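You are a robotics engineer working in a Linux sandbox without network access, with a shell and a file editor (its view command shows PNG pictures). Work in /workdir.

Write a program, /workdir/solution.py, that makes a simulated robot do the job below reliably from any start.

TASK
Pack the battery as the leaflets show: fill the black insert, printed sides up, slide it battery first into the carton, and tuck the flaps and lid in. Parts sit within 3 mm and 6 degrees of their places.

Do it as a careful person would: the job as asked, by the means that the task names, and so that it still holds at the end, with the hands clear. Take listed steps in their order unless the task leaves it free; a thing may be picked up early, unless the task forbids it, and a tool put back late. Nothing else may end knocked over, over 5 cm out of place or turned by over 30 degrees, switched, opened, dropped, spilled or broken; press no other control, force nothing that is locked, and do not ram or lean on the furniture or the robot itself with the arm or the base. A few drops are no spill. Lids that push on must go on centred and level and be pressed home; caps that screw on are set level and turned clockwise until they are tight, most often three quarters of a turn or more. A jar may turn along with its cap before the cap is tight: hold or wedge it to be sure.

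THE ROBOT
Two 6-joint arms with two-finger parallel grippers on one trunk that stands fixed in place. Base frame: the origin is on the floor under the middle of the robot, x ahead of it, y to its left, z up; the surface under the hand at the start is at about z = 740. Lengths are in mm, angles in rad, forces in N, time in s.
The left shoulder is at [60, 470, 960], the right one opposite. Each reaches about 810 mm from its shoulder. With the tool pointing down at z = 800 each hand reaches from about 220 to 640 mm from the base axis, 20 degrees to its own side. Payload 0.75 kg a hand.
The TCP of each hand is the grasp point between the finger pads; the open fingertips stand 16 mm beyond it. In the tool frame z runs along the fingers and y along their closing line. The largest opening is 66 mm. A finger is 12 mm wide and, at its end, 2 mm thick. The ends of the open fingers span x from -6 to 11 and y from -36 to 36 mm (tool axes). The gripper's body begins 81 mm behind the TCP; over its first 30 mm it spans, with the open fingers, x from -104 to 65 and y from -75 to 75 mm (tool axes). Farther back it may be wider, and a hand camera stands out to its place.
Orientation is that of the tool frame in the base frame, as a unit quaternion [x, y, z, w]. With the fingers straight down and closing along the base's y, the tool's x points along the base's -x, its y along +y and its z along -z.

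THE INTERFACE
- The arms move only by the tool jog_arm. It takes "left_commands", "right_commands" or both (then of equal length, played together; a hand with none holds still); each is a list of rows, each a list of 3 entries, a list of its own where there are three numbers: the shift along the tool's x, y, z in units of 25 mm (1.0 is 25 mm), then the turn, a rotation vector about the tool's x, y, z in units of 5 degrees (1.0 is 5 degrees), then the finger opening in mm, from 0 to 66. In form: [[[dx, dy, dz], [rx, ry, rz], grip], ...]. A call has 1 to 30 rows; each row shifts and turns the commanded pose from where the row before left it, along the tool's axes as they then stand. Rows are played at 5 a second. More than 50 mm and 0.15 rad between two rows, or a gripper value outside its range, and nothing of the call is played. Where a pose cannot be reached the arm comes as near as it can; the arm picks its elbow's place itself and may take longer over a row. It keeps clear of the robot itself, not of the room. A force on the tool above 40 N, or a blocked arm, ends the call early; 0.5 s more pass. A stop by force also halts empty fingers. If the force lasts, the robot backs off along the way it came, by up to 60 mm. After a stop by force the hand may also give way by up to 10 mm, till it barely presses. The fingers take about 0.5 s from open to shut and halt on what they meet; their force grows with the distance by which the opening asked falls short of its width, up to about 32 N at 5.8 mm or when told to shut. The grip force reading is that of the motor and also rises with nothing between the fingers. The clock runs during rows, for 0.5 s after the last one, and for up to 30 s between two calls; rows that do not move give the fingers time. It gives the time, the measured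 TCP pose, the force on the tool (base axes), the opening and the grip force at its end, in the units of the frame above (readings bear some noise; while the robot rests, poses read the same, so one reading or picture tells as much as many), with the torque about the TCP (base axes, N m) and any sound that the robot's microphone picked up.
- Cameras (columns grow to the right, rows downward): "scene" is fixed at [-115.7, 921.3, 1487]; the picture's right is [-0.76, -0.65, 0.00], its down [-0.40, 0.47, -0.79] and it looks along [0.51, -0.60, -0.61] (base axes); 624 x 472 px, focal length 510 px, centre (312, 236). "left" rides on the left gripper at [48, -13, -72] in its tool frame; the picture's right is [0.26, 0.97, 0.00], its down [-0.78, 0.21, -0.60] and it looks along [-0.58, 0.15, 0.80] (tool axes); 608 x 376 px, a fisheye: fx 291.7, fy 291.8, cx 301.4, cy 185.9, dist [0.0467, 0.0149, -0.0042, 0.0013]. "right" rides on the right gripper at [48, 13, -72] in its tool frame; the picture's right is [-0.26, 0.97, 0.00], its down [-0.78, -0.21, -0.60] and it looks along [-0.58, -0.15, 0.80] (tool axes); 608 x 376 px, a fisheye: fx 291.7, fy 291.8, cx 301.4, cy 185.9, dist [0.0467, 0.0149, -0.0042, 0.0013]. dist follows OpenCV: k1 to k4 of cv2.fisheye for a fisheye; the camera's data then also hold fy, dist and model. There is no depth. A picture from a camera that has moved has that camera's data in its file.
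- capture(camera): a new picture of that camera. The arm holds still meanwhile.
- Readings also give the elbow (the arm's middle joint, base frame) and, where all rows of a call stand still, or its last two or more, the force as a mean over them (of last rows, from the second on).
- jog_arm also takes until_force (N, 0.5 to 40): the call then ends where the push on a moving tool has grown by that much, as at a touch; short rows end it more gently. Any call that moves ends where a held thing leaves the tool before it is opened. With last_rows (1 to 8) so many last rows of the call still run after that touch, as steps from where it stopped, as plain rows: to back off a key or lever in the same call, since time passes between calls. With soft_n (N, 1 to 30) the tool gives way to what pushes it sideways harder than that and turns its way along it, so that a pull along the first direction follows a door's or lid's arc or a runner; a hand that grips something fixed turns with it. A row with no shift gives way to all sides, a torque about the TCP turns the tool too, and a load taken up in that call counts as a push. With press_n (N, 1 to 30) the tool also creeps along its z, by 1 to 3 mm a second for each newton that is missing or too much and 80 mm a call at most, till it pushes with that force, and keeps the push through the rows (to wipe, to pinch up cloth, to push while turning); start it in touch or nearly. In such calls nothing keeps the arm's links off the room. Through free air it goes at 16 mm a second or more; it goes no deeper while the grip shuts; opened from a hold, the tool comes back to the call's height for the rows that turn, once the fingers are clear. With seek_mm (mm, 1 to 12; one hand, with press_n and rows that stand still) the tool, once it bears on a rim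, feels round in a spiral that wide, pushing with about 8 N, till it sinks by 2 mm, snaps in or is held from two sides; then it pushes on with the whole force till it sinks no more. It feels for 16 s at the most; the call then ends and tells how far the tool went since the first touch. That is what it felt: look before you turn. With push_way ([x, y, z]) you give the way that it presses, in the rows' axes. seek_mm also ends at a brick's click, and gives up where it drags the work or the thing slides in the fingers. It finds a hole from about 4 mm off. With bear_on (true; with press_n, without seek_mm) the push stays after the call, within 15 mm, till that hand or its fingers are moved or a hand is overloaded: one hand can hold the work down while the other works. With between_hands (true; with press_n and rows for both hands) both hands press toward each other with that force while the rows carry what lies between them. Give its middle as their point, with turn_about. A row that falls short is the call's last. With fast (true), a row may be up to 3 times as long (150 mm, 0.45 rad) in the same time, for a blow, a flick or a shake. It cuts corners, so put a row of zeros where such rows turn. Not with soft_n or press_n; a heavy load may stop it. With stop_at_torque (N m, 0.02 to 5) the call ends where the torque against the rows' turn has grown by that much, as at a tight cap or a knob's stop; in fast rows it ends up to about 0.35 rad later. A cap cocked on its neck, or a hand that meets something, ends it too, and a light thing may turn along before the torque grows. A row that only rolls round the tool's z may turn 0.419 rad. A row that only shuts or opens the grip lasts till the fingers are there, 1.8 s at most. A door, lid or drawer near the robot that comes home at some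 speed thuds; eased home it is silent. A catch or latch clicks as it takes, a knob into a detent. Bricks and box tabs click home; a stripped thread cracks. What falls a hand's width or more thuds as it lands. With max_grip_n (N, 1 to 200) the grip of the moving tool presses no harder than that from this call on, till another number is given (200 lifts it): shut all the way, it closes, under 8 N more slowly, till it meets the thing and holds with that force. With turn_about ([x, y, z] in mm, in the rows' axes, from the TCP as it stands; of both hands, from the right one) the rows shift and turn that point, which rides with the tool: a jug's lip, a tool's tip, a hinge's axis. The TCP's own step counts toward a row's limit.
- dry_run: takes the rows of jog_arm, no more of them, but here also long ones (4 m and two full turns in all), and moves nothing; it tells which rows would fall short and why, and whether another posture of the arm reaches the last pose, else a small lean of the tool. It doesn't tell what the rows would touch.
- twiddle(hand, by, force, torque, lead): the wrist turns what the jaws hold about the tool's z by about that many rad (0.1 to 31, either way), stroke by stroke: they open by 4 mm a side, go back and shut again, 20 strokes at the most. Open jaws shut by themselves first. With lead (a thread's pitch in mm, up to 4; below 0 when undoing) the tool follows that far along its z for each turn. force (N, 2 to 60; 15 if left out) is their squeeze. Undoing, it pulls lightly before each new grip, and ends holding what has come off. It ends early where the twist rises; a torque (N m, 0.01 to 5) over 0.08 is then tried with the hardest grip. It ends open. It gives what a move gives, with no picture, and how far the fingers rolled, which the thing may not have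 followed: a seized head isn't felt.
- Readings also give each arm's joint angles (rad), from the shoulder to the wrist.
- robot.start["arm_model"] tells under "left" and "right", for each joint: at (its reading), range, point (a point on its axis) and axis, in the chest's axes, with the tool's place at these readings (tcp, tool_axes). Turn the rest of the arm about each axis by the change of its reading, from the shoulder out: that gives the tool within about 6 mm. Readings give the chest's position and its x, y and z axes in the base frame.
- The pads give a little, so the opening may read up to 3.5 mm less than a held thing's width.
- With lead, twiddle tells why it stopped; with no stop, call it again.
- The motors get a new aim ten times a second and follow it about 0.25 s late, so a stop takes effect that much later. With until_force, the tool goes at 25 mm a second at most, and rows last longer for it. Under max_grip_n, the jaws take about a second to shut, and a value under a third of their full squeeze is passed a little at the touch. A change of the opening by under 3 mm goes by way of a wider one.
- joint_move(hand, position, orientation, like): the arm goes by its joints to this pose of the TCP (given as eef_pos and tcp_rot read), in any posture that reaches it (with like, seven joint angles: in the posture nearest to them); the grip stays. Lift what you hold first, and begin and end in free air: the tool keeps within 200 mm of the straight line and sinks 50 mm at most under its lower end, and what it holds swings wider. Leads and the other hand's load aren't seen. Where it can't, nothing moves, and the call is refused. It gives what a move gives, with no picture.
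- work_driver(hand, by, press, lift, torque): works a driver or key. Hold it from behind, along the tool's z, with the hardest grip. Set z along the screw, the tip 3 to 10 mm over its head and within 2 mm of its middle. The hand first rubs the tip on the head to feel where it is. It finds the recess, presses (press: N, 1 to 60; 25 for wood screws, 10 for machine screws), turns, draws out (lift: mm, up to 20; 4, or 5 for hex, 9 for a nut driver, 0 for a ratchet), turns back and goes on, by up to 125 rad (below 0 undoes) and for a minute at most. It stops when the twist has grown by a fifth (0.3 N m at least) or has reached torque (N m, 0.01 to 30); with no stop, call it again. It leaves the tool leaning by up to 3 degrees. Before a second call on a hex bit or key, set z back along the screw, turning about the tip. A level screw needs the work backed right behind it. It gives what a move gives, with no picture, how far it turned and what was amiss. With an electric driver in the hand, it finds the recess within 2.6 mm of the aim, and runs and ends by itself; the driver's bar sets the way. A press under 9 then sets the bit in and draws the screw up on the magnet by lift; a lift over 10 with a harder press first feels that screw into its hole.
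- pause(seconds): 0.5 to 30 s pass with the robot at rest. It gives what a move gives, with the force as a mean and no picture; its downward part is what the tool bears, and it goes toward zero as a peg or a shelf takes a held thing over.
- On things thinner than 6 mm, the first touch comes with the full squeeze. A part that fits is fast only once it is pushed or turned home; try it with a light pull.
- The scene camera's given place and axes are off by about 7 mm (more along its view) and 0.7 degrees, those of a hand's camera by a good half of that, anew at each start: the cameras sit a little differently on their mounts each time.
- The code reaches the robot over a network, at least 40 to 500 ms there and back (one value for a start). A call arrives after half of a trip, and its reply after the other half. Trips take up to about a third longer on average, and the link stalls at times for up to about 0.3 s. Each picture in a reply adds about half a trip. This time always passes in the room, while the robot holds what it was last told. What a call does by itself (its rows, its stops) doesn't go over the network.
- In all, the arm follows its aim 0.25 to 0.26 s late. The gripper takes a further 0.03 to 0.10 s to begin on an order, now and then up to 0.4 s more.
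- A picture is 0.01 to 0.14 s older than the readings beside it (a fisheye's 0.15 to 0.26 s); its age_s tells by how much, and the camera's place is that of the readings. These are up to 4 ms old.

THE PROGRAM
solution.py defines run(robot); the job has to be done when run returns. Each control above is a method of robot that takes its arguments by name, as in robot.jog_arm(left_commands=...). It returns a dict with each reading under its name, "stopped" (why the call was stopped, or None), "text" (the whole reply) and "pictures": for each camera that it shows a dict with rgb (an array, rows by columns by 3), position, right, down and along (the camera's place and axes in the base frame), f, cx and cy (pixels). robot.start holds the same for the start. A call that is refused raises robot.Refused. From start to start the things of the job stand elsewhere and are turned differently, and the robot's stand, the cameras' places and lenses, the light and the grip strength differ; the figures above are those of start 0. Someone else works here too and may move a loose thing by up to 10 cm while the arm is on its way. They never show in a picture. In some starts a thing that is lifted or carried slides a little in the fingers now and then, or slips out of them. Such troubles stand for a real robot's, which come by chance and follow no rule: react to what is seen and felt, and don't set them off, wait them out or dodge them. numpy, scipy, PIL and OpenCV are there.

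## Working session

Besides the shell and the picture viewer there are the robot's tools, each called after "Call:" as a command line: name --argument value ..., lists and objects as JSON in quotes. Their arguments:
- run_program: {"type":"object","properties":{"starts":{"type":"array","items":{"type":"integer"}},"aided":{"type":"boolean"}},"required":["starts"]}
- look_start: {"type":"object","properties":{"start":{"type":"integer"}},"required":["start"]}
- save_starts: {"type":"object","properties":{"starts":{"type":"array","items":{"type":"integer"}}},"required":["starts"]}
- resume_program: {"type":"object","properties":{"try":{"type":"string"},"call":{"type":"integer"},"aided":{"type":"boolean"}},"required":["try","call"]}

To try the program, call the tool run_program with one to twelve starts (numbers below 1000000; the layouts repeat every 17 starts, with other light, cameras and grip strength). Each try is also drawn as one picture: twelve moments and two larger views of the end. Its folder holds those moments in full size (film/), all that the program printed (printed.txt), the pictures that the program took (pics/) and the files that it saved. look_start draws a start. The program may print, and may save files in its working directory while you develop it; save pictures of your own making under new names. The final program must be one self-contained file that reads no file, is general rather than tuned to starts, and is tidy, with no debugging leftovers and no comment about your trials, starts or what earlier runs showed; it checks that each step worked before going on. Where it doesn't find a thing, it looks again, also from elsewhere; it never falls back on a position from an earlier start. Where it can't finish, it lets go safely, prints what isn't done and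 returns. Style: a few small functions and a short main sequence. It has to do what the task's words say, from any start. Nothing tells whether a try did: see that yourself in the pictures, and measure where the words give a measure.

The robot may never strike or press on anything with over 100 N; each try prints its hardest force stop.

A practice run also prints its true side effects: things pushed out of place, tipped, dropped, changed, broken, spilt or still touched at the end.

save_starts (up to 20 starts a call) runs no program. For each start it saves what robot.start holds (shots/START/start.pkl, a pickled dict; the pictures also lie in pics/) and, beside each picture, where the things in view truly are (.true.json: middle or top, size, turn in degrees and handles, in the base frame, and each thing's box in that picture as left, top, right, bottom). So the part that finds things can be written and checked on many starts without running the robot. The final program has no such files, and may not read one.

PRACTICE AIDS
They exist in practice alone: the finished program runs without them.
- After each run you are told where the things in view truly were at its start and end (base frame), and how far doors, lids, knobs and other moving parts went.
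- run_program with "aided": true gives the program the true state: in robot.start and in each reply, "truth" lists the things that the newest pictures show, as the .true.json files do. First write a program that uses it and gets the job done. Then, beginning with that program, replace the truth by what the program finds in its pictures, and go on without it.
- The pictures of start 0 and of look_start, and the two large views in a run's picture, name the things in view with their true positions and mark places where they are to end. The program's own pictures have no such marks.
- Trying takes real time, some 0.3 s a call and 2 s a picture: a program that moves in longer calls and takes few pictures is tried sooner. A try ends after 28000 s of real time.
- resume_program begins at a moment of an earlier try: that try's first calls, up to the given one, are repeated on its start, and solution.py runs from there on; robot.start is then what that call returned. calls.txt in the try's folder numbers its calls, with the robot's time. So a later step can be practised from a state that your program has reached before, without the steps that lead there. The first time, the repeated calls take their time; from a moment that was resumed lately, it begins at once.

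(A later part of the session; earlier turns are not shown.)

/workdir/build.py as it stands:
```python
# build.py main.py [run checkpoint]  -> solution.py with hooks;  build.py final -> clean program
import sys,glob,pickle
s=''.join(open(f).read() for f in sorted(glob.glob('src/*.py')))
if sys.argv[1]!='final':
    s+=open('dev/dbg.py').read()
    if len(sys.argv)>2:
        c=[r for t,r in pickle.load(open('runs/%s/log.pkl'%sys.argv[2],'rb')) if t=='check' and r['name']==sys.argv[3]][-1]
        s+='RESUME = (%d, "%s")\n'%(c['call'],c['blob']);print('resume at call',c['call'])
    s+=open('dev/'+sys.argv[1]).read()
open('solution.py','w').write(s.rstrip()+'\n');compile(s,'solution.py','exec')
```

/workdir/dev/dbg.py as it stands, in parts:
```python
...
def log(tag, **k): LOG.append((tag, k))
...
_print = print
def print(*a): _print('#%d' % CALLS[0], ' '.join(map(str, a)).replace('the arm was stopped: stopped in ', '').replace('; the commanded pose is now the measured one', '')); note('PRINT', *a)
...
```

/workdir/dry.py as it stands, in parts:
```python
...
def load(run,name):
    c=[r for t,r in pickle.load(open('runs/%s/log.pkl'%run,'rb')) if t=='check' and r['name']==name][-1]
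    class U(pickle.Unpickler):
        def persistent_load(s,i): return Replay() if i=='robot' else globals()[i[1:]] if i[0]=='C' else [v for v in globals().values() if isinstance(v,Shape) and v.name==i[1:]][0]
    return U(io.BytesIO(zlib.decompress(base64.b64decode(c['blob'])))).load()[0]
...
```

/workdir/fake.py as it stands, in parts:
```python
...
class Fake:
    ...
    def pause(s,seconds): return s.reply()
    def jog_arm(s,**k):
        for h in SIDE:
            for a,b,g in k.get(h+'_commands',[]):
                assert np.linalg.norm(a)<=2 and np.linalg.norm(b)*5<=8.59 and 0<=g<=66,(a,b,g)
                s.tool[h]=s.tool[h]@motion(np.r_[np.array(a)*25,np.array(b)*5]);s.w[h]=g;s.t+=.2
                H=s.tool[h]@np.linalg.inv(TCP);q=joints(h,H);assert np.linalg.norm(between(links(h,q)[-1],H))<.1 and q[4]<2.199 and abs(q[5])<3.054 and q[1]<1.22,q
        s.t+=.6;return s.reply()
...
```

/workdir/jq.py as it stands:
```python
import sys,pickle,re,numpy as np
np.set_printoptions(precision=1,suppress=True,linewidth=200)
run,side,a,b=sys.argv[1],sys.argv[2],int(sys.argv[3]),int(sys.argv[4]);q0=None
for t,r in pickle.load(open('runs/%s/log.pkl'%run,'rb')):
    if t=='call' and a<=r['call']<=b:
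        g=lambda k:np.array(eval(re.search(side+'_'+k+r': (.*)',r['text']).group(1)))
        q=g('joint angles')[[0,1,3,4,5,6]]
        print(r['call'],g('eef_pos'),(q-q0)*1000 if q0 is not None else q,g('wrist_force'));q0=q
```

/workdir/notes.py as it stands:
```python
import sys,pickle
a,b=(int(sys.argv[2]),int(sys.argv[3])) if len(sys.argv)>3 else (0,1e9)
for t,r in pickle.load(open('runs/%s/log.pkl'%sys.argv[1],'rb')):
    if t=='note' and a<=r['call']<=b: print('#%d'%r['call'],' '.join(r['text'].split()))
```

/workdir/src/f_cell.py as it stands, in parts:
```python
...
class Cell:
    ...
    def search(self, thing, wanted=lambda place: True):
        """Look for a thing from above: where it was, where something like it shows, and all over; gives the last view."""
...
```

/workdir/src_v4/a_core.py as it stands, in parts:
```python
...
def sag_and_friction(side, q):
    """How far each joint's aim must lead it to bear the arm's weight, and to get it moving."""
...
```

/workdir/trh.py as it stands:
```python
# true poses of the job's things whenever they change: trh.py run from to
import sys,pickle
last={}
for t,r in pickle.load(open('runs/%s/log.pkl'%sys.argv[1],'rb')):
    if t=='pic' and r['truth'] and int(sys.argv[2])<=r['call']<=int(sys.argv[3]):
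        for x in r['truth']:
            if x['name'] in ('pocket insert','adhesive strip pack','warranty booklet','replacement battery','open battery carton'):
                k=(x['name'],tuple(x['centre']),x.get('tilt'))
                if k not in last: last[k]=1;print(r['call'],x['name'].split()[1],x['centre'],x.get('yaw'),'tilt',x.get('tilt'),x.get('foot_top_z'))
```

View /workdir/runs/047_start33/film.png

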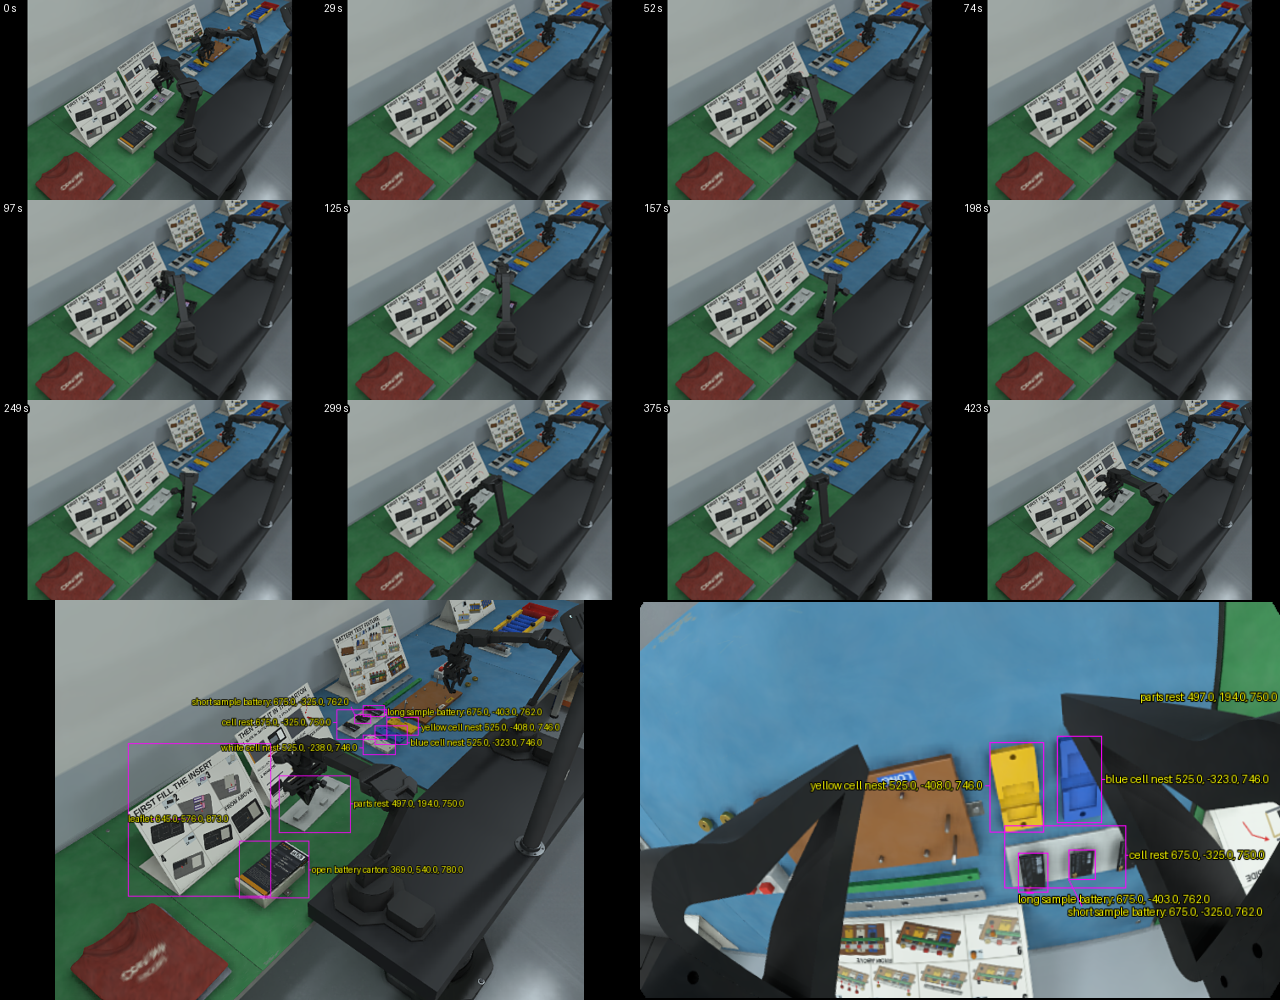

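```bash
cd /workdir && python3 - <<'E'
import pickle,glob
for d in sorted(glob.glob('runs/*/log.pkl')):
    try: L=pickle.load(open(d,'rb'))
    except Exception as e: print(d,e);continue
    c=[(r['call'],[l for l in r['text'].split('\n') if 'click' in l]) for t,r in L if t=='call' and 'click' in r['text']]
    if c: print(d[5:-8],c[:4])
E
for r in 018_start0 019_start0 020_start0 021_start0 023_start0; do echo == $r; tail -12 runs/$r/printed.txt | cut -c1-170; done
```

```text
== 018_start0
  File "solution.py", line 849, in run
    try: f(Spy(robot))
         ~^^^^^^^^^^^^
  File "solution.py", line 899, in run
    parts = survey(cell); checkpoint('survey', cell, parts)
  File "solution.py", line 699, in survey
    cell.search(cell.insert)
    ~~~~~~~~~~~^^^^^^^^^^^^^
  File "solution.py", line 605, in search
    raise Trouble("the %s was not found" % thing.shape.name)
<run_path>.Trouble: the insert was not found
== 019_start0
checkpoint survey 16
carton [ 2. -3.] -1 insert [ 2. -2.] -1 parts  [-0. -3.] -1 strip  [ 0. -4.] -1 strip  [-0. -3.] -1 bookle [-1. -4.] -1 batter [ 1. -3.] -1 
== 020_start0
  File "solution.py", line 919, in run
    TAG[0] = 'start'; start_insert(cell); checkpoint('started', cell, parts)
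                      ~~~~~~~~~~~~^^^^^^
  File "solution.py", line 783, in start_insert
    cell.check_hold(cell.look(arm), grip)
    ~~~~~~~~~~~~~~~^^^^^^^^^^^^^^^^^^^^^^
  File "solution.py", line 898, in _h
    try: return _hold(self, view, grip, *a, **k)
                ~~~~~^^^^^^^^^^^^^^^^^^^^^^^^^^^
  File "solution.py", line 683, in check_hold
    raise Trouble("the %s has turned in the fingers" % thing.shape.name)
<run_path>.Trouble: the insert has turned in the fingers
== 021_start0
checkpoint started 161
== 023_start0
  File "solution.py", line 930, in run
    TAG[0] = 'start'; start_insert(cell); cell.look(cell.left); checkpoint('started', cell, parts)
                      ~~~~~~~~~~~~^^^^^^
  File "solution.py", line 788, in start_insert
    cell.check_hold(view, grip)
    ~~~~~~~~~~~~~~~^^^^^^^^^^^^
  File "solution.py", line 913, in _h
    try: return _hold(self, view, grip, *a, **k)
                ~~~~~^^^^^^^^^^^^^^^^^^^^^^^^^^^
  File "solution.py", line 692, in check_hold
    raise Trouble("the %s has turned in the fingers" % thing.shape.name)
<run_path>.Trouble: the insert has turned in the fingers
```

```bash
cd /workdir && grep -a -o ".\{0,60\}click.\{0,40\}" runs/019_start0/log.pkl | strings | head -3; for f in y4 y5 y6 y7; do echo == $f; cat dev/$f.py | cut -c1-200 | head -30; done; ls runs | head -60 | tr '\n' ' '
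```

```text
== y4
@guarded
def run(robot):
    cell, parts = restore(robot)
    TAG[0] = 'start'; start_insert(cell); cell.look(cell.left); checkpoint('started', cell, parts)
    TAG[0] = 'push'; push_home(cell); checkpoint('home', cell, parts)
== y5
@guarded
def run(robot):
    cell, parts = restore(robot)
    TAG[0] = 'push'; push_home(cell); checkpoint('home', cell, parts)
== y6
@guarded
def run(robot):
    c, parts = restore(robot); carton = c.carton
    L = c.left; M = sight_carton(c, pose(0, -15, 45, pitch=25, yaw=-90))
    def say(t, T=np.eye(4)): print(t, (inv(M) @ L.pose @ inv(T))[:3, 3], angles(), LAST['r'].get('left_wrist_force'))
    H = pose(pitch=20, yaw=-90) @ pose(4.8, 0, 0)
    L.fingers(0)
    for s in (1, -1):
        L.move(M @ pose(s * 68, -9, 35) @ H); c.track(c.look(L), carton); M = mouth(carton)
        L.move(M @ pose(s * 68, -9, 8) @ H, step=6)
        L.move(*[M @ pose(s * x, y, 8) @ H for x, y in ((58, -9), (50, -8), (44, -5), (43, 0), (43, 3))], step=5, free=False)
        c.look(L); say('held', H)
        L.move(M @ pose(s * 38, -20, 10) @ H, M @ pose(s * 10, -20, 45) @ H, step=8); c.look(L); say('off', H)
    L.fingers(40); H = pose(roll=45) @ pose(0, 20, 0)
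    L.move(M @ pose(0, -42, 35) @ H); print(c.track(c.look(L), carton)); M = mouth(carton)
    checkpoint('flaps', c, carton)
    def go(*P): L.move(*[M @ pose(0, y, z) @ H for y, z in P], step=4, free=False)
    L.move(M @ pose(0, -42, -8) @ H)
    go((-26, -7), (-25, 0), (-23, 7), (-19, 13), (-14, 15), (-11, 13), (-9, 11)); say('bent', H)
    go((-26, 14), (-26, -5)); c.look(L); say('back', H)
    checkpoint('bent', c, carton)
    for p in ((-14, -4), (-13, 1), (-11.5, 5), (-9.5, 7.5), (-7.5, 9), (-5, 10), (4, 10)):
        go(p); say('shut', H)
    go((-12, 10)); say('off', H)
    robot.pause(seconds=10); say('later', H)
    L.move(M @ pose(0, -15, 45, pitch=25, yaw=-90)); c.look(L); say('end')
== y7
@guarded
def run(robot):
    c, parts = restore(robot); carton = c.carton; start_insert(c); push_home(c); checkpoint("home", c, parts)
    L = c.left; M = sight_carton(c, pose(0, -15, 45, pitch=25, yaw=-90))
    def say(t, T=np.eye(4)): print(t, (inv(M) @ L.pose @ inv(T))[:3, 3], angles(), LAST['r'].get('left_wrist_force'))
    H = pose(pitch=20, yaw=-90) @ pose(4.8, 0, 0)
    L.fingers(0)
    for s in (1, -1):
        L.move(M @ pose(s * 68, -9, 35) @ H); c.track(c.look(L), carton); M = mouth(carton)
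        L.move(M @ pose(s * 68, -9, 8) @ H, step=6)
        L.move(*[M @ pose(s * x, y, 8) @ H for x, y in ((58, -9), (50, -8), (44, -5), (43, 0), (43, 3))], step=5, free=False)
        c.look(L); say('held', H)
        L.move(M @ pose(s * 38, -20, 10) @ H, M @ pose(s * 10, -20, 45) @ H, step=8); c.look(L); say('off', H)
    L.fingers(40); H = pose(roll=45) @ pose(0, 20, 0)
    L.move(M @ pose(0, -42, 35) @ H); print(c.track(c.look(L), carton)); M = mouth(carton)
    checkpoint('flaps', c, carton)
    def go(*P): L.move(*[M @ pose(0, y, z) @ H for y, z in P], step=4, free=False)
    L.move(M @ pose(0, -42, -8) @ H)
    go((-26, -7), (-25, 0), (-23, 7), (-19, 13), (-14, 15), (-11, 13), (-9, 11)); say('bent', H)
    go((-26, 14), (-26, -5)); c.look(L); say('back', H)
    checkpoint('bent', c, carton)
    for p in ((-14, -4), (-13, 1), (-11.5, 5), (-9.5, 7.5), (-7.5, 9), (-5, 10), (4, 10)):
        go(p); say('shut', H)
    go((-12, 10)); say('off', H)
    robot.pause(seconds=10); say('later', H)
    L.move(M @ pose(0, -15, 45, pitch=25, yaw=-90)); c.look(L); say('end')
002_start12 003_start12 004_start1 004_start12 004_start14 005_start11 005_start28 006_start10 006_start5 007_start0 007_start16 007_start5 008_start0 008_start16 009_start0 009_start16 009_start5 010_start5 011_start5 012_start5 013_start5 014_start5 015_start5 016_start5 017_start5 018_start0 019_start0 019_start1 019_start11 019_start13 019_start15 019_start2 019_start3 019_start4 020_start0 020_start5 021_start0 022_start0 023_start0 024_start0 025_start0 026_start0 027_start0 028_start0 029_start1 029_start2 029_start3 029_start4 029_start5 029_start6 030_start2 030_start3 030_start4 030_start5 031_start10 031_start11 031_start13 031_start14 031_start15 031_start16 bash: strings: command not found
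```

```bash
cd /workdir && for r in 010_start5 011_start5 012_start5 013_start5 014_start5 015_start5 016_start5 017_start5 024_start0 025_start0 026_start0 027_start0 028_start0; do n=$(grep -c "lid" runs/$r/printed.txt); echo == $r $n; done; grep "lid" runs/027_start0/printed.txt runs/028_start0/printed.txt | cut -c1-150 | tail -32
```

```text
== 010_start5 30
== 011_start5 30
== 012_start5 17
== 013_start5 14
== 014_start5 0
== 015_start5 0
== 016_start5 0
== 017_start5 0
== 024_start0 0
== 025_start0 0
== 026_start0 0
== 027_start0 0
== 028_start0 16
runs/028_start0/printed.txt:held [43.67 -0.71  8.08] flaps 105 lid 100 tongue 80 None
runs/028_start0/printed.txt:off [ 10.66 -19.7   45.61] flaps 105 43 lid 100 tongue 80 None
runs/028_start0/printed.txt:held [-41.02  -2.     7.37] flaps 44 lid 100 tongue 80 None
runs/028_start0/printed.txt:off [ -7.29 -20.56  44.85] flaps 42 44 lid 100 tongue 80 None
runs/028_start0/printed.txt:bent [ -0.31 -11.51   9.63] flaps 34 lid 80 tongue -25 [1.5, -3.0, -0.5]
runs/028_start0/printed.txt:back [ -0.45 -25.74  -5.29] flaps 39 lid 85 tongue -25 None
runs/028_start0/printed.txt:shut [  0.5  -15.3   -4.22] flaps 39 lid 85 tongue -25 [3.7, -1.6, -2.4]
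runs/028_start0/printed.txt:shut [  0.88 -14.08   1.22] flaps 24 lid 70 tongue -25 [3.1, -2.6, -1.5]
runs/028_start0/printed.txt:shut [ -0.81 -11.65   4.4 ] flaps 15 lid 55 tongue -24 [-0.3, 0.0, -1.5]
runs/028_start0/printed.txt:shut [ 0.4  -9.82  6.83] flaps 9 lid 44 tongue -23 [-0.1, -1.0, -0.9]
runs/028_start0/printed.txt:shut [-0.21 -8.09  8.96] flaps 4 lid 32 tongue -22 [-0.7, -0.5, -1.1]
runs/028_start0/printed.txt:shut [-0.39 -5.79  9.61] flaps 9 lid 20 tongue -20 [0.9, -1.9, -1.2]
runs/028_start0/printed.txt:shut [-0.47 -1.15  9.75] flaps 2 lid -0 tongue -7 [1.6, -5.2, -1.5]
runs/028_start0/printed.txt:off [ -0.87 -11.     9.4 ] flaps 6 lid 11 tongue -7 [-2.5, 3.4, 0.7]
runs/028_start0/printed.txt:later [ -0.87 -11.     9.4 ] flaps 6 lid 11 tongue -7 [-0.4, 1.0, -1.1]
runs/028_start0/printed.txt:end [  1.12 -14.9   46.4 ] flaps  lid 11 tongue -7 None
```

```bash
cd /workdir && python3 notes.py 047_start32 45 160 | grep -v "fingers" | cut -c1-190
```

```text
#45 track l strip pack True 1.00 146/146 [-0.08 -0.05 0.69 0.02 -0.04 0.09]
#58 settle 12 [-0.55 0.05 0.96] [ 0.02 -0.53 -0.5 ]
#60 GRASP left strip pack level [559.17 72.27 760.78 0. 0. -85.04] grip [-12. 0. -0.16 0. 20. 180. ] got [-11.25 0.02 4.45]
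#62 hold strip pack w 19.8 1.00 146/146 [-0.08 -0.05 0.69 0.02 -0.04 0.09] hand [-11.25 0.02 4.45 -0.35 20.08 179.64]
#67 PRINT Trying again: the strip pack is not held
#68 track l insert True 1.00 168/168 [ 1.12 0.14 -0.29 0.12 0.02 -0. ]
#68 track l parts rest True 0.92 88/90 [-0.53 -0.44 -1.02 -0.08 -0.07 0.02]
#68 track l strip pack True 1.00 146/146 [ 0.05 -0.03 0.47 0.04 -0.01 -0.06]
#68 track l strip pack True 1.00 146/146 [-0.03 0.03 0.38 0.03 -0.01 -0. ]
#68 ADOPT strip pack True [560.1 71.05 761.74 -1.32 0.21 -89.79] -> [560. 71.06 760.53 -0. -0. -89.84] level
#72 track l strip pack True 1.00 146/146 [ 0.11 -0.24 1.86 0.15 -0.13 -0. ]
#74 track l strip pack True 1.00 146/146 [-0.28 -0.62 -0.58 -0.04 -0.01 0.1 ]
#76 settle 1 [ 0.12 -0.07 -1.58] [0.02 0.17 0.01]
#80 GRASP left strip pack level [559.9 71.21 760.6 -0. -0. -89.81] grip [ 0. 0. 0.38 0. 27. -90. ] got [-0. 0.57 0.85]
#82 hold strip pack w 47.1 1.00 128/128 [-0.28 0.23 -0.87 0.02 0.07 0.12] hand [ 0.28 0.34 1.72 0.26 27.26 -89.93]
#84 hold strip pack w 47.1 1.00 128/128 [ 0.07 -0.03 -0.5 -0.52 -0.1 0.03] hand [ 0.21 0.35 2.22 0.15 27.78 -90.02]
#84 track l insert True 1.00 120/120 [-0.31 -0.84 -2.68 -0.12 0.05 -0.05]
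#86 hold strip pack w 47.1 1.00 128/128 [ 0.07 0. -0.26 -0.3 -0.12 0.03] hand [ 0.15 0.34 2.48 0.02 28.08 -90.11]
#86 track l insert True 0.94 159/167 [ 0.95 0.43 0.46 0. -0.33 0.1 ]
#97 settle 10 [ 0.73 -1.78 1.59] [0.52 0.25 0.01]
#101 track l insert True 1.00 174/174 [-0.65 0.12 -0.29 0.02 -0.09 -0.02]
#101 misfit strip pack False [ 2.03 0.23 2.25 -2.1 -4.49 -0.3 ] 1.00 146/146
#104 PRINT Trying again: the strip pack does not lie in its pocket
#105 track l insert True 0.97 187/190 [ 0.7 -0.67 -0.36 0.01 -0.13 -0.09]
#105 track l parts rest True 0.87 39/39 [ 1.62 1.18 0.01 0.01 -0. -0.01]
#105 track l strip pack True 1.00 146/146 [-0.01 -0.02 0.06 -0.65 -0.71 -0.07]
#105 track l strip pack True 1.00 146/146 [-0. -0.01 0.01 -0.23 -0.35 -0.04]
#105 ADOPT strip pack True [400.01 13.26 745.49 -3.06 -2.79 -85.45] -> [399.99 13.28 745.55 -3.7 -3.49 -85.49] astray
#105 track l insert True 0.98 188/190 [-0.05 -0.06 -0.2 0.02 -0.1 0.01]
#105 misfit strip pack False [ 2.17 0.2 2.07 -2.02 -2.1 -0.08] 1.00 146/146
#110 track r insert True 0.98 190/193 [-1.21 13.57 -5.14 2.39 -2.23 2.38]
#112 track r insert True 1.00 170/170 [-0.69 2.55 1.9 -0.13 -0.06 0.25]
#114 track r insert True 1.00 142/142 [ 0.19 1.52 0.53 -0.13 0.04 -0.38]
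#114 track r strip pack True 1.00 146/146 [ 0.05 0.26 -1.42 0.34 0.57 0.05]
#117 PRINT Trying again: the strip pack is out of reach
#121 track l strip pack True 1.00 146/146 [-0.52 1.45 2.06 3.22 -1.18 0.33]
#128 PRINT Trying again: the strip pack was hemmed in
#129 track l insert True 1.00 209/209 [-0.07 -0.06 -1.17 -0.04 -0.03 -0.04]
#129 track l strip pack True 1.00 146/146 [-0.01 0.08 0.02 -0.01 -0. -0.1 ]
#129 track l strip pack True 1.00 146/146 [-0. 0. 0.02 -0.01 -0. -0. ]
#129 ADOPT strip pack True [407.31 19.69 743.13 -2.44 -0.89 -84.56] -> [407.39 19.71 743.36 -0. -0. -84.66] level
#129 track l insert True 1.00 209/209 [-0.01 -0.01 -0.1 -0. -0.05 -0.01]
#129 misfit strip pack True [ 0.86 0.36 -0.06 -1.71 -0.55 -0.13] 1.00 146/146
#133 track l strip pack True 1.00 146/146 [ 0.04 -0.5 0.85 0.05 -0.06 -0.02]
#135 track l strip pack True 1.00 146/146 [-0.24 -0.18 -0.29 -0.02 0.02 0.07]
#140 settle 4 [-0.36 -0.06 -1.94] [-0.04 -0.24 -0.1 ]
#143 GRASP left strip pack level [505.38 73.99 760.59 -0. 0. -84.43] grip [ 0. 0. -0.97 0. 10. 180. ] got [-0.23 0. -0.62]
#145 hold strip pack w 25.2 1.00 123/123 [ 0.03 0.02 -0.54 -0.05 -0.23 -0.17] hand [ -0.26 -0.02 -0.08 -0.13 9.61 179.99]
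#147 hold strip pack w 25.2 0.94 117/123 [-0.04 -0.05 -0.41 0.12 -0.31 -0.01] hand [ -0.21 0.03 0.33 -0.01 9.3 -179.98]
#147 track l insert True 1.00 126/126 [ 0.75 0.33 -0.05 0.04 0.11 -0.3 ]
#149 hold strip pack w 25.2 0.94 118/123 [-0.05 -0.02 -0.16 0.06 0.17 -0.04] hand [ -0.16 0.05 0.49 0.05 9.47 -179.93]
#149 track l insert True 0.98 129/132 [-0.51 0.53 -0.32 0.02 0.04 0.2 ]
#152 settle 2 [ 0.23 -0.14 0.69] [ 0.06 -0. 0.12]
#156 track l insert True 0.99 203/205 [ 0.65 -2.74 0.12 0. 0.01 -0.91]
#156 misfit strip pack True [-0.11 -1.24 -0.05 -0.65 1. -0.2 ] 0.98 143/146
```

```bash
cd /workdir && python3 notes.py 047_start30 180 228 | cut -c1-190; python3 trh.py 047_start30 190 215 | cut -c1-200
```

```text
#182 settle 11 [0.39 0.92 0.5 ] [ 0.28 -0.1 -0.19]
#186 fingers (10.600000000000001, 200) w 16.0 [ 0.25 -0.35 -0.03] F 24.8
#186 GRASP left insert level [285.14 107.39 740.35 -0.06 -0.14 -99.53] grip [12.3 0. 9.62 0. 5. 90. ] got [12.28 1.13 10.97]
#188 hold insert w 16.0 1.00 95/95 [ 0.08 -0.04 -0.22 -0.24 0.34 0.23] hand [12.13 1.07 11.26 -0.45 4.7 89.71]
#191 hold insert w 16.0 1.00 95/95 [ 0. -0.12 -0.04 -0.1 0.03 0.01] hand [12.13 1.17 11.31 -0.47 4.6 89.7 ]
#191 track l carton True 1.00 55/55 [-0.82 -1.1 0.18 -0. 0.03 -0.35]
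#193 hold insert w 15.9 1.00 96/96 [ 0.97 0.59 -2.21 0.45 -3.81 -0.68] hand [12.02 0.82 12.74 3.35 5.04 90.7 ]
#193 track l carton True 1.00 85/85 [ 0.53 -0.24 0.02 -0.04 -0.07 -0.09]
#195 hold insert w 15.9 0.79 83/97 [-0.09 -0.07 0.13 -0.01 0.11 -0.07] hand [12.08 0.9 12.63 3.24 5.03 90.76]
#195 track l carton True 0.97 119/121 [-0.16 0.41 0.37 0.03 -0.05 -0.11]
#196 settle 0 [0.19 0.13 0.2 ] [ 0.09 0. -0.09]
#197 slide 11 1 [-0.27 0.28 0.12 0.01 -0.03 -0.05]
#198 slide 45 1 [ 0.12 -0.03 0.49 -0.09 -0.03 -0.1 ]
#199 jog_arm stopped in row 12 (left hand): the held thing left the tool; the commanded []
#200 fingers (15.6,) w 15.7 [ 0.37 -0.22 -0.05] F 0.1
#203 fingers (66,) w 65.8 [ 0.08 -0.05 0.3 ] F 0.0
#203 PRINT Trying again: the arm was stopped: stopped in row 12 (left hand): the held thing left the tool; the commanded pose is now the measured one
#204 track l carton False 0.52 144/227 [ 1.57 4.91 -0.05 -0.03 -0.04 0.96]
#204 track l parts rest False 0.47 21/21 [ 0. -0.77 -0.01 -0. 0. -0.03]
#206 track l carton False 0.41 116/270 [-1.71 3.91 -0.13 -0.02 0.02 -0.81]
#206 track l insert True 0.94 158/165 [ 0.09 -0.06 -0.22 -0.19 0.01 0.02]
#206 track l insert True 0.94 158/165 [ 0. -0. -0.01 -0. -0. 0. ]
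#206 ADOPT insert True [321.62 318.02 757.96 0.98 13.58 -91.25] -> [321.56 317.98 757.73 0.81 13.59 -91.23] astray
#208 track l insert True 0.97 133/136 [ 0.22 0.5 2.34 -1.31 -0.47 -0.2 ]
#210 track l insert True 0.91 127/135 [ 0.01 -0.22 0.71 -1.15 -0.18 0.06]
#212 track l insert True 0.89 108/117 [-0. -0.3 -0.4 -1.06 -0.43 -0.2 ]
#220 settle 7 [ 0.08 -0.26 -0.21] [-0.26 -0.17 -0.09]
#224 fingers (8.1, 200) w 13.7 [-0.03 0.01 -0.01] F 15.0
#224 GRASP left insert astray [321.82 316.88 758.79 -0.44 13.44 -91.27] grip [86.5 0. 10.03 0. 10. 90. ] got [86.45 1.01 12.55]
#226 hold insert w 13.4 0.94 65/69 [ 0.34 -0.11 -0.83 0.01 -0.41 0.52] hand [86.21 0.34 12.77 0.18 9.85 89.79]
#226 track l carton True 0.71 32/32 [ 2.18 -0.36 -0.64 -0.07 -0.06 0.71]
#228 slide 160 2 [ 0.35 -0.55 0.51 0.1 -0.05 -0.07]
191 insert [320.0, 202.0, 783.0] -90.0 tilt 1 [775.0, 791.0]
191 battery [321.0, 243.0, 785.0] -90.0 tilt 1 [783.0, 788.0]
191 booklet [321.0, 152.0, 785.0] -90.0 tilt 1 [783.0, 787.0]
191 strip [303.0, 152.0, 782.0] -90.0 tilt 1 [780.0, 783.0]
191 strip [338.0, 151.0, 782.0] -91.0 tilt 1 [781.0, 783.0]
191 battery [320.0, 440.0, 780.0] 180.0 tilt 0 [770.0, 790.0]
193 insert [321.0, 236.0, 779.0] -91.0 tilt 4 [764.0, 793.0]
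193 battery [322.0, 277.0, 778.0] -91.0 tilt 4 [772.0, 784.0]
193 booklet [321.0, 186.0, 784.0] -91.0 tilt 4 [780.0, 789.0]
193 strip [303.0, 186.0, 780.0] -91.0 tilt 4 [777.0, 783.0]
193 strip [338.0, 185.0, 781.0] -92.0 tilt 4 [778.0, 784.0]
195 insert [318.0, 248.0, 780.0] -91.0 tilt 0 [773.0, 787.0]
195 battery [319.0, 289.0, 782.0] -91.0 tilt 0 [780.0, 785.0]
195 booklet [318.0, 198.0, 782.0] -90.0 tilt 0 [780.0, 783.0]
195 strip [300.0, 198.0, 778.0] -91.0 tilt 0 [777.0, 779.0]
195 strip [335.0, 197.0, 778.0] -91.0 tilt 0 [777.0, 779.0]
204 insert [320.0, 317.0, 768.0] -90.0 tilt 13 [740.0, 795.0]
204 battery [321.0, 355.0, 779.0] -90.0 tilt 13 [767.0, 791.0]
204 booklet [321.0, 267.0, 759.0] -90.0 tilt 15 [750.0, 768.0]
204 strip [302.0, 273.0, 757.0] -89.0 tilt 17 [749.0, 765.0]
204 strip [338.0, 268.0, 755.0] -90.0 tilt 13 [748.0, 761.0]
204 battery [320.0, 436.0, 797.0] 180.0 tilt 13 [765.0, 829.0]
```

```bash
cd /workdir && cat hp2.py; python3 hp2.py 047_start32 46 60 | cut -c1-200; python3 hp2.py 047_start32 86 98 | cut -c1-200; python3 jq.py 047_start32 left 86 98 | cut -c1-200
```

```text
# hand poses after each follow, in base frame
import sys
from off import *
L=pickle.load(open('runs/%s/log.pkl'%sys.argv[1],'rb'));a,b=int(sys.argv[2]),int(sys.argv[3]);o={}
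for t,r in L:
    if t=='pic': o[r['side']]=r['offsets']
    if t=='follow' and a<=r['call']<=b:
        f=lambda q:links(r['side'],q+o.get(r['side'],0))[-1][:3,3]
        print(r['call'],r['side'][0],r['n'],'from',f(r['q0']),'target',f(r['path'][-1]),'reached',f(r['q']))
46 l 6 from [560.31  82.21 790.19] target [557.98  85.49 764.83] reached [559.05  84.31 766.91]
47 l 1 from [559.05  84.31 766.91] target [557.98  85.49 764.83] reached [560.03  84.36 766.48]
48 l 1 from [560.03  84.36 766.48] target [557.98  85.49 764.83] reached [560.38  85.21 768.9 ]
49 l 1 from [560.38  85.21 768.9 ] target [557.98  85.49 764.83] reached [559.18  85.57 763.74]
50 l 1 from [559.18  85.57 763.74] target [557.98  85.49 764.83] reached [560.12  85.56 763.79]
51 l 1 from [560.12  85.56 763.79] target [557.98  85.49 764.83] reached [559.07  83.07 765.6 ]
52 l 1 from [559.07  83.07 765.6 ] target [557.98  85.49 764.83] reached [559.78  84.04 766.78]
53 l 1 from [559.78  84.04 766.78] target [557.98  85.49 764.83] reached [560.39  84.71 766.89]
54 l 1 from [560.39  84.71 766.89] target [557.98  85.49 764.83] reached [557.48  83.31 766.61]
59 l 4 from [557.42  85.53 765.78] target [558.1   84.12 761.07] reached [559.09  84.4  761.51]
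87 l 3 from [400.1   13.62 765.94] target [400.92  14.12 757.9 ] reached [400.35  13.41 757.78]
87 [392.5   4.5 774.4] [ 1.1  0.9  1.3 -0.7  0.8 -1.6] [ 2.3 -3.9 -1. ]
88 [392.7   4.2 774.5] [ 0. -2.  0.  0. -2.  0.] [ 2.6 -6.9 -0.9]
89 [392.8   6.2 774.5] [ 0.  0.  2. -3. 10.  0.] [ 0.  -0.5 -0.7]
90 [393.1   6.1 774.8] [ 0.  0.  0. -2. -2.  2.] [ 0.  -0.5  0.1]
91 [393.2   6.1 774.9] [0. 0. 0. 0. 0. 0.] [ 1.5 -1.4 -0.4]
92 [393.2   6.  774.9] [ 0.  0. -2.  0.  0.  0.] [-1.4  4.2  0.2]
93 [393.5   4.7 775.1] [ 0.  0.  0. -2. -6.  1.] [ 3.2 -5.  -1.2]
94 [393.7   4.7 775.3] [ 0.  0.  0. -2.  0.  2.] [ 2.9 -4.6 -1.5]
95 [393.3   6.1 775.1] [0. 0. 0. 2. 6. 2.] [-0.7  3.5  0.1]
96 [393.3   6.1 775.2] [0. 0. 0. 0. 0. 0.] [-1.5  2.2  0.3]
97 [393.7   3.7 775.4] [  0.   0.   0.   0. -10.   3.] [ 3.1 -7.  -1.6]
98 [393.6   4.1 775.3] [0. 0. 2. 0. 2. 4.] [ 2.4 -4.4 -0.7]
```

```bash
cd /workdir && cat jq.py; python3 jq.py 047_start32 left 45 62 | cut -c1-200; python3 - <<'E'
from off import *
L=pickle.load(open('runs/047_start32/log.pkl','rb'))
for t,r in L:
    if t=='follow' and 46<=r['call']<=60:
        sag,fr=sag_and_friction('left',r['q'])
        print(r['call'],'want',((r['path'][-1]-r['q0'])*1e3).round(1),'got',((r['q']-r['q0'])*1e3).round(1),'trim',(r['trim'][0]*1e3).round(1))
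print(sag*1e3,fr*1e3,r['q'] if 'q' in r else '')
for t,r in L:
    if t=='call' and r['call'] in (59,60): print(r['text'][:700])
E
```

```text
import sys,pickle,re,numpy as np
np.set_printoptions(precision=1,suppress=True,linewidth=200)
run,side,a,b=sys.argv[1],sys.argv[2],int(sys.argv[3]),int(sys.argv[4]);q0=None
for t,r in pickle.load(open('runs/%s/log.pkl'%run,'rb')):
    if t=='call' and a<=r['call']<=b:
        g=lambda k:np.array(eval(re.search(side+'_'+k+r': (.*)',r['text']).group(1)))
        q=g('joint angles')[[0,1,3,4,5,6]]
        print(r['call'],g('eef_pos'),(q-q0)*1000 if q0 is not None else q,g('wrist_force'));q0=q
46 [566.7  95.7 780.4] [0.6 1.1 0.8 0.2 1.1 2.2] [-12.2   8.    0.6]
47 [567.1  95.7 779.5] [-2.  0.  3.  5. -7. -5.] [ 2.5 -2.4 -1.5]
48 [566.9  96.4 782.3] [ 0. -7.  5. -5.  0.  0.] [-11.7   8.4   1.7]
49 [565.9  96.5 776.8] [ 0.  9. -1.  2. -1.  2.] [ 2.6 -1.5 -2.1]
50 [566.7  96.4 777.2] [ 0.  0.  0. -2. -4.  1.] [ 2.  -1.2 -1.7]
51 [566.5  94.7 779. ] [ 4.  0. -6.  0.  5.  4.] [11.1 -6.8 -1.4]
52 [567.   96.1 779.1] [-2. -2.  0.  0.  2.  0.] [-1.5  1.4 -0.6]
53 [567.2  96.  779.5] [-2.  0.  0.  2.  0. -2.] [ 1.4 -1.   0.1]
54 [564.4  94.9 779.5] [4. 0. 0. 0. 7. 0.] [-5.9  3.7 -0.5]
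55 [565.   94.9 780.5] [ 0.  0. -3. -2.  4.  0.] [-12.1   7.5   1.2]
56 [566.5  96.1 780.5] [  0.   0.  -2. -11.   0.   2.] [ 3.6 -3.4 -1.1]
57 [566.4  96.1 779.7] [ 0.  0.  4.  0. -6.  0.] [10.9 -7.3 -1.3]
58 [564.9  96.8 779.3] [ 0.  0.  1.  2.  7. -2.] [ 0.9 -1.3 -1. ]
59 [566.9  96.  774.8] [ -2.  12.  -7.   9. -10.   0.] [-2.7  1.6 -1.1]
60 [568.2  95.2 779. ] [  0.  -1. -12.  -2.   9.   0.] [-12.9   9.6   1.3]
61 [570.1  94.1 788.6] [  0.  -9. -16.  -3.  17.   7.] [14.3 -9.2 -2.3]
46 want [  2.9  21.6  43.6 -10.5 -57.   16.8] got [  2.  23.  34.  -9. -53.  16.] trim [ 0.7 -5.   5.  -1.5 -3.7 -0.3]
47 want [ 0.9 -1.4  9.6 -1.5 -4.   0.8] got [ 2.  0.  3. -5. -7.  5.] trim [ 0.8 -5.   5.  -1.8 -4.5 -0.1]
48 want [-1.1 -1.4  6.6  3.5  3.  -4.2] got [ 0. -7.  5.  5.  0.  0.] trim [ 0.6 -5.   5.  -1.1 -3.9 -1. ]
49 want [-1.1  5.6  1.6 -1.5  3.  -4.2] got [ 0.  9. -1. -2. -1. -2.] trim [ 0.4 -3.9  5.  -1.4 -3.3 -1.8]
50 want [-1.1 -3.4  2.6  0.5  4.  -2.2] got [ 0.  0.  0.  2. -4. -1.] trim [ 0.2 -4.6  5.  -1.3 -2.5 -2.3]
51 want [-1.1 -3.4  2.6 -1.5  8.  -1.2] got [-4.  0. -6.  0.  5. -4.] trim [-0.  -5.   5.  -1.3 -0.9 -2.5]
52 want [ 2.9 -3.4  8.6 -1.5  3.   2.8] got [ 2. -2.  0.  0.  2.  0.] trim [ 0.5 -5.   5.  -1.6 -0.3 -2. ]
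53 want [ 0.9 -1.4  8.6 -1.5  1.   2.8] got [ 2.  0.  0. -2.  0.  2.] trim [ 0.7 -5.   5.  -1.9 -0.1 -1.4]
54 want [-1.1 -1.4  8.6  0.5  1.   0.8] got [-4.  0.  0.  0.  7.  0.] trim [ 0.5 -5.   5.  -1.8  0.1 -1.2]
59 want [  1.    9.6  -0.6 -10.4 -13.4  -0.5] got [  2.  12.  -7.  -9. -10.   0.] trim [ 1.1 -5.   5.  -1.8 -1.1 -1.1]
[  0.   -26.74 -10.66  -1.02  -1.07   0.  ] [ 4.5  15.77  5.8   0.5   0.5   3.5 ] 
time: 142.5
left_eef_pos: [566.9, 96.0, 774.8]
left_tcp_rot: [0.736, -0.657, 0.137, 0.087]
left_wrist_force: [-2.7, 1.6, -1.1]
left_wrist_torque: [0.01, 0.09, -0.11]
left_gripper_width: 39.9
left_grasp_force: 0.1
left_joint angles: [0.569, 1.08, 0.0, 0.778, 0.248, 1.049, 2.152]
left_elbow: [306.3, 311.5, 1046.4]
right_eef_pos: [331.2, -430.1, 1001.1]
right_tcp_rot: [-0.001, 1.0, -0.001, -0.01]
right_wrist_force: [-0.4, 0.6, 0.3]
right_wrist_torque: [-0.05, -0.03, 0.02]
right_gripper_width: 66.1
right_grasp_force: 0.1
right_joint angles: [0.145, -0.246, 0.0, 2.033, 0.002, 1.374, 0.141]
right_elbow: [42.5, -473.3, 1263.7]
left joints allow a turn about the tool's z of: [5.061, -0.873]
chest po
time: 146.0
left_eef_pos: [568.2, 95.2, 779.0]
left_tcp_rot: [0.735, -0.659, 0.139, 0.086]
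left_wrist_force: [-12.9, 9.6, 1.3]
left_mean force: [1.26, -0.63, -0.56]
left_wrist_torque: [-0.01, -0.14, -0.09]
left_gripper_width: 21.8
left_grasp_force: 0.1
left_joint angles: [0.569, 1.079, 0.0, 0.766, 0.246, 1.058, 2.152]
left_elbow: [305.9, 310.8, 1050.0]
right_eef_pos: [331.2, -430.1, 1001.1]
right_tcp_rot: [-0.001, 1.0, -0.001, -0.01]
right_wrist_force: [-0.1, 0.6, -0.3]
right_mean force: [0.15, 0.3, -0.04]
right_wrist_torque: [0.0, 0.02, -0.02]
right_gripper_width: 66.1
right_grasp_force: 0.0
right_joint angles: [0.145, -0.246, 0.0, 2.033, 0.002, 1.374, 0.141]
right_elbow: [42.5, -473.3, 126
```

```bash
cd /workdir && cat > t43.py <<'E'
import pickle,glob,re,numpy as np,sys
np.set_printoptions(precision=1,suppress=True,linewidth=200)
R=[]
for d in sorted(sum([glob.glob('runs/%s_*'%a) for a in sys.argv[1:]],[])):
    q0={}
    for t,r in pickle.load(open(d+'/log.pkl','rb')):
        if t!='call': continue
        for side in ('left','right'):
            g=lambda k:np.array(eval(re.search(side+'_'+k+r': (.*)',r['text']).group(1)))
            q=g('joint angles')[[0,1,3,4,5,6]];p=g('eef_pos')
            if side+'_mean force' in r['text'] and side in q0 and p[2]<860 and np.linalg.norm(p-q0[side][1])<8:
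                R.append((d[5:],r['call'],side,q,(q-q0[side][0])*1e3,g('wrist_force')-g('mean force'),p,p-q0[side][1]))
            q0[side]=q,p
E=np.array([r[3][2] for r in R]);F=np.array([np.linalg.norm(r[5]) for r in R]);D=np.array([r[7][2] for r in R])
for a,b in zip(np.arange(.3,2.6,.2),np.arange(.5,2.8,.2)):
    m=(E>=a)&(E<b)
    if m.sum(): print('%.1f n%d  F med %.1f p90 %.1f max %.1f   dz rms %.2f max %.1f'%(a,m.sum(),np.median(F[m]),np.percentile(F[m],90),F[m].max(),np.sqrt((D[m]**2).mean()),abs(D[m]).max()))
for r in sorted(R,key=lambda r:-abs(r[7][2]))[:16]: print(r[0],r[1],r[2],r[3].round(2).tolist(),r[4],r[5],r[7])
E
python3 t43.py 046 047
```

```text
0.7 n29  F med 1.9 p90 4.5 max 17.6   dz rms 1.24 max 4.2
0.9 n63  F med 1.7 p90 4.3 max 7.3   dz rms 0.56 max 2.4
1.1 n64  F med 1.3 p90 2.9 max 6.9   dz rms 0.34 max 1.4
1.3 n79  F med 1.3 p90 3.2 max 5.4   dz rms 0.27 max 0.8
1.5 n61  F med 1.1 p90 1.9 max 5.2   dz rms 0.20 max 0.7
1.7 n61  F med 0.9 p90 1.7 max 3.0   dz rms 0.26 max 0.8
1.9 n41  F med 1.2 p90 1.9 max 2.2   dz rms 0.32 max 1.2
2.1 n49  F med 0.8 p90 1.4 max 2.9   dz rms 0.32 max 1.2
2.3 n11  F med 0.9 p90 1.4 max 3.1   dz rms 0.19 max 0.5
047_start32 60 left [0.57, 1.08, 0.77, 0.25, 1.06, 2.15] [  0.  -1. -12.  -2.   9.   0.] [-14.2  10.2   1.9] [ 1.3 -0.8  4.2]
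046_start23 51 left [0.83, 1.06, 0.8, 0.09, 1.17, 2.36] [ 0.  0. 13.  0. -7.  0.] [-1.3  1.3  0.6] [-0.7  1.1 -2.6]
047_start28 136 left [0.89, 1.11, 0.79, -0.48, 0.94, -2.1] [ 0.  0. -7.  0.  5. -5.] [0.2 0.3 1.3] [ 0.9 -0.9  2.5]
046_start24 56 left [0.73, 0.96, 0.97, 0.15, 1.07, 2.3] [ 0.  0. -9.  0.  8.  0.] [ 3.1 -2.1 -0.7] [ 0.2 -0.5  2.4]
047_start23 57 left [0.83, 1.06, 0.79, 0.09, 1.18, 2.36] [ 0.  0. -7.  3.  5.  0.] [-1.4  0.9 -0.1] [ 0.2 -1.1  2.1]
047_start25 52 left [0.7, 0.96, 1.0, 0.15, 1.1, 2.38] [ 0. -2.  9.  0.  0.  0.] [-3.3  3.9  1.6] [-1.9  1.3 -1.9]
047_start33 86 left [0.7, 1.02, 0.86, 0.05, 1.27, -2.3] [ 0.  0. -5. -1.  3.  0.] [-2.   1.7  0.4] [ 1.  -0.6  1.5]
047_start27 115 left [0.48, 0.88, 1.14, -0.25, 1.22, -1.4] [ 0.  0. -5.  0.  5. -2.] [-2.   1.4  0.1] [ 0.9 -0.4  1.4]
047_start20 151 left [0.96, 1.03, 0.86, -0.12, 1.41, -0.49] [ 0.  0. -4.  0.  6.  0.] [-2.1  3.6  0.9] [ 0.1 -0.2  1.3]
046_start26 226 left [0.66, 0.36, 2.02, 0.19, 0.84, 0.59] [ 0.  0. -3.  5.  0. -2.] [ 0.4 -0.3  1. ] [ 0.9 -1.9  1.2]
047_start23 231 left [0.68, 0.23, 2.26, -0.11, 0.6, -2.45] [ 6.  0. -7. -3.  2.  0.] [ 0.  -0.6  1. ] [ 1.1 -2.1  1.2]
046_start18 52 right [0.65, 1.02, 0.9, 0.3, 1.02, 2.01] [ 0.  2. -4.  2. -2.  2.] [1.9 1.5 0.2] [1.  1.3 1.2]
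046_start18 232 left [0.7, 0.96, 0.97, 0.22, 1.12, 2.26] [ 0.  0. -5.  0.  5.  0.] [-2.8  1.7  0.2] [0.1 0.  1.2]
047_start20 52 left [0.9, 1.04, 0.87, 0.16, 0.91, 2.48] [ 0.  0. -3.  1. -3.  0.] [ 6.  -8.2  0.9] [ 0.5 -1.3  1.2]
046_start23 527 left [0.86, 0.36, 2.02, -0.1, 0.74, -2.26] [ 2.  2. -7.  0.  6.  1.] [-1.1  1.1 -1.2] [ 0.6 -1.4  1. ]
047_start31 229 left [0.42, 0.24, 2.22, 0.16, 0.78, 0.42] [ 7.  0. -4.  3.  4.  0.] [0.3 1.3 0. ] [-0.5 -2.6  0.9]
```

```bash
cd /workdir && cat > dev/v1.py <<'E'
def run(robot):
    def say(t, r): _print(t, np.array(r['left_joint angles'])[[0,1,3,4,5,6]] * 1000, r['left_eef_pos'], r['left_wrist_force'], r.get('left_mean force'))
    say('start', robot.start)
    for s in (.5, .5, .5, .5, 1, 1, 3, .5, .5): say('pause %s' % s, robot.pause(seconds=s))
    for n in (1, 1, 2, 3, 3, 6, 6, 1): say('rows %d' % n, robot.jog_arm(left_commands=[[[0,0,0],[0,0,0],40]] * n))
    for n in (3, 3, 6, 6): say('rows grip %d' % n, robot.jog_arm(left_commands=[[[0,0,0],[0,0,0],40]] * n, max_grip_n=10))
E
python3 build.py v1.py
```

```text
(no output)
```

Call:
resume_program --try "047_start32" --call 46

```text
start 32: the program ran to its end; ended at 156 s after 21 calls; force stops 0; side effects: none; picture: runs/048_start32/film.png
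truly, at the start (base frame, mm): pocket insert middle [353.0, 66.0, 747.0], turned 75.0 degrees; replacement battery middle [530.0, 178.0, 762.0], turned -85.0 degrees; warranty booklet middle [547.0, -11.0, 761.0], turned -85.0 degrees; adhesive strip pack middle [509.0, 76.0, 761.0], turned -85.0 degrees; adhesive strip pack middle [569.0, 81.0, 761.0], turned -85.0 degrees; open battery carton middle [420.0, 490.0, 780.0], turned 180.0 degrees; parts rest middle [538.0, 88.0, 750.0], turned -85.0 degrees; tuck tongue middle [420.0, 366.0, 768.0], turned to 80.0 degrees (shut -20.0, open 90.0); white cell nest middle [575.0, -288.0, 746.0], turned -90.0 degrees; carton lid middle [420.0, 381.0, 769.0], turned to 100.0 degrees (shut 0.0, open 175.0); dust flap middle [476.0, 382.0, 781.0], turned to 105.0 degrees (shut 0.0, open 150.0); blue cell nest middle [575.0, -373.0, 746.0], turned -90.0 degrees
truly, at the end (base frame, mm): pocket insert middle [389.0, 72.0, 747.0], turned -85.0 degrees; replacement battery middle [530.0, 178.0, 762.0], turned -85.0 degrees; warranty booklet middle [547.0, -11.0, 761.0], turned -85.0 degrees; adhesive strip pack middle [509.0, 76.0, 761.0], turned -85.0 degrees; adhesive strip pack middle [569.0, 81.0, 761.0], turned -85.0 degrees; open battery carton middle [420.0, 490.0, 780.0], turned 180.0 degrees; parts rest middle [538.0, 88.0, 750.0], turned -85.0 degrees; leaflet middle [729.0, 72.0, 873.0], turned -88.0 degrees; tuck tongue middle [420.0, 366.0, 768.0], turned to 80.0 degrees (shut -20.0, open 90.0); carton lid middle [420.0, 381.0, 769.0], turned to 100.0 degrees (shut 0.0, open 175.0); yellow cell nest middle [575.0, -458.0, 746.0], turned -90.0 degrees; blue cell nest middle [575.0, -373.0, 746.0], turned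 -90.0 degrees; white cell nest middle [575.0, -288.0, 746.0], turned -90.0 degrees; slim sample battery middle [725.0, -297.0, 762.0], turned 0.0 degrees; leaflet middle [689.0, 530.0, 873.0], turned -87.0 degrees
truly, parts that move: tuck tongue turns from -20 (shut) to 90 (open) degrees: 80 at the start, 80 to 80 on the way, 80 at the end; carton lid turns from 0 (shut) to 175 (open) degrees: 100 at the start, 100 to 100 on the way, 100 at the end; dust flap turns from 0 (shut) to 150 (open) degrees: 105 at the start, 105 to 105 on the way, 105 at the end
start [ 569. 1068.  784.  248. 1052. 2152.] [566.8, 95.8, 780.4] [-12.0, 7.4, 0.7] None
pause 0.5 [ 569. 1068.  782.  248. 1052. 2152.] [566.9, 95.7, 780.6] [-11.0, 6.0, -0.5] [-11.72, 7.17, 0.39]
pause 0.5 [ 569. 1068.  782.  250. 1052. 2152.] [567.0, 95.7, 780.8] [-10.5, 5.6, 0.6] [-10.67, 6.37, 0.44]
pause 0.5 [ 569. 1068.  780.  250. 1052. 2152.] [567.1, 95.6, 781.1] [-9.6, 5.3, -0.2] [-9.51, 6.12, 0.44]
pause 0.5 [ 569. 1068.  780.  250. 1052. 2152.] [567.2, 95.5, 781.3] [-8.2, 5.9, -0.3] [-9.12, 5.57, 0.44]
pause 1 [ 569. 1068.  780.  250. 1052. 2152.] [567.3, 95.4, 781.5] [-8.6, 4.4, 0.6] [-8.22, 4.92, 0.43]
pause 1 [ 569. 1068.  778.  250. 1052. 2152.] [567.5, 95.3, 781.6] [-6.5, 5.0, -0.1] [-7.08, 4.32, 0.48]
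pause 3 [ 567. 1068.  778.  250. 1054. 2152.] [567.7, 95.4, 782.0] [-5.7, 3.5, 0.4] [-6.09, 3.84, 0.41]
pause 0.5 [ 567. 1068.  777.  250. 1054. 2152.] [567.7, 95.4, 782.1] [-4.2, 3.6, 0.7] [-5.3, 3.22, 0.38]
pause 0.5 [ 567. 1068.  777.  250. 1054. 2152.] [567.8, 95.4, 782.1] [-5.1, 1.8, 0.3] [-4.65, 2.99, 0.58]
rows 1 [ 567. 1068.  777.  250. 1054. 2152.] [567.8, 95.3, 782.2] [-4.2, 2.8, 0.5] [-4.33, 2.57, 0.31]
rows 1 [ 567. 1068.  777.  250. 1054. 2152.] [567.9, 95.3, 782.2] [-4.5, 2.7, 0.0] [-4.02, 2.59, 0.21]
rows 2 [ 567. 1068.  777.  250. 1054. 2152.] [567.9, 95.3, 782.2] [-3.4, 2.8, 0.9] [-4.13, 2.7, 0.14]
rows 3 [ 567. 1068.  777.  250. 1054. 2152.] [567.9, 95.3, 782.3] [-3.1, 1.4, 0.3] [-3.61, 1.78, 0.31]
rows 3 [ 567. 1068.  777.  250. 1054. 2152.] [568.0, 95.3, 782.3] [-2.9, 1.9, 0.9] [-3.05, 2.23, 0.21]
rows 6 [ 567. 1068.  777.  250. 1054. 2152.] [568.0, 95.2, 782.4] [-3.7, 1.8, 0.2] [-3.25, 1.8, 0.44]
rows 6 [ 567. 1068.  775.  250. 1054. 2152.] [568.1, 95.2, 782.4] [-3.0, 1.2, 0.7] [-2.69, 1.44, 0.25]
rows 1 [ 567. 1068.  775.  250. 1054. 2152.] [568.1, 95.2, 782.4] [-2.2, 0.9, 0.1] [-2.7, 1.81, 0.09]
rows grip 3 [ 567. 1070.  775.  250. 1054. 2152.] [568.1, 95.2, 782.4] [-2.0, 0.2, 0.0] [-2.18, 1.6, 0.14]
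rows grip 3 [ 567. 1070.  775.  250. 1054. 2152.] [568.1, 95.2, 782.4] [-1.3, 0.9, 0.5] [-1.85, 1.3, 0.47]
rows grip 6 [ 567. 1070.  775.  250. 1054. 2152.] [568.1, 95.2, 782.4] [-2.6, 1.3, -0.6] [-1.94, 1.09, 0.34]
rows grip 6 [ 567. 1070.  775.  250. 1054. 2152.] [568.2, 95.2, 782.5] [-2.7, 0.5, -0.1] [-1.64, 0.65, 0.19]
```

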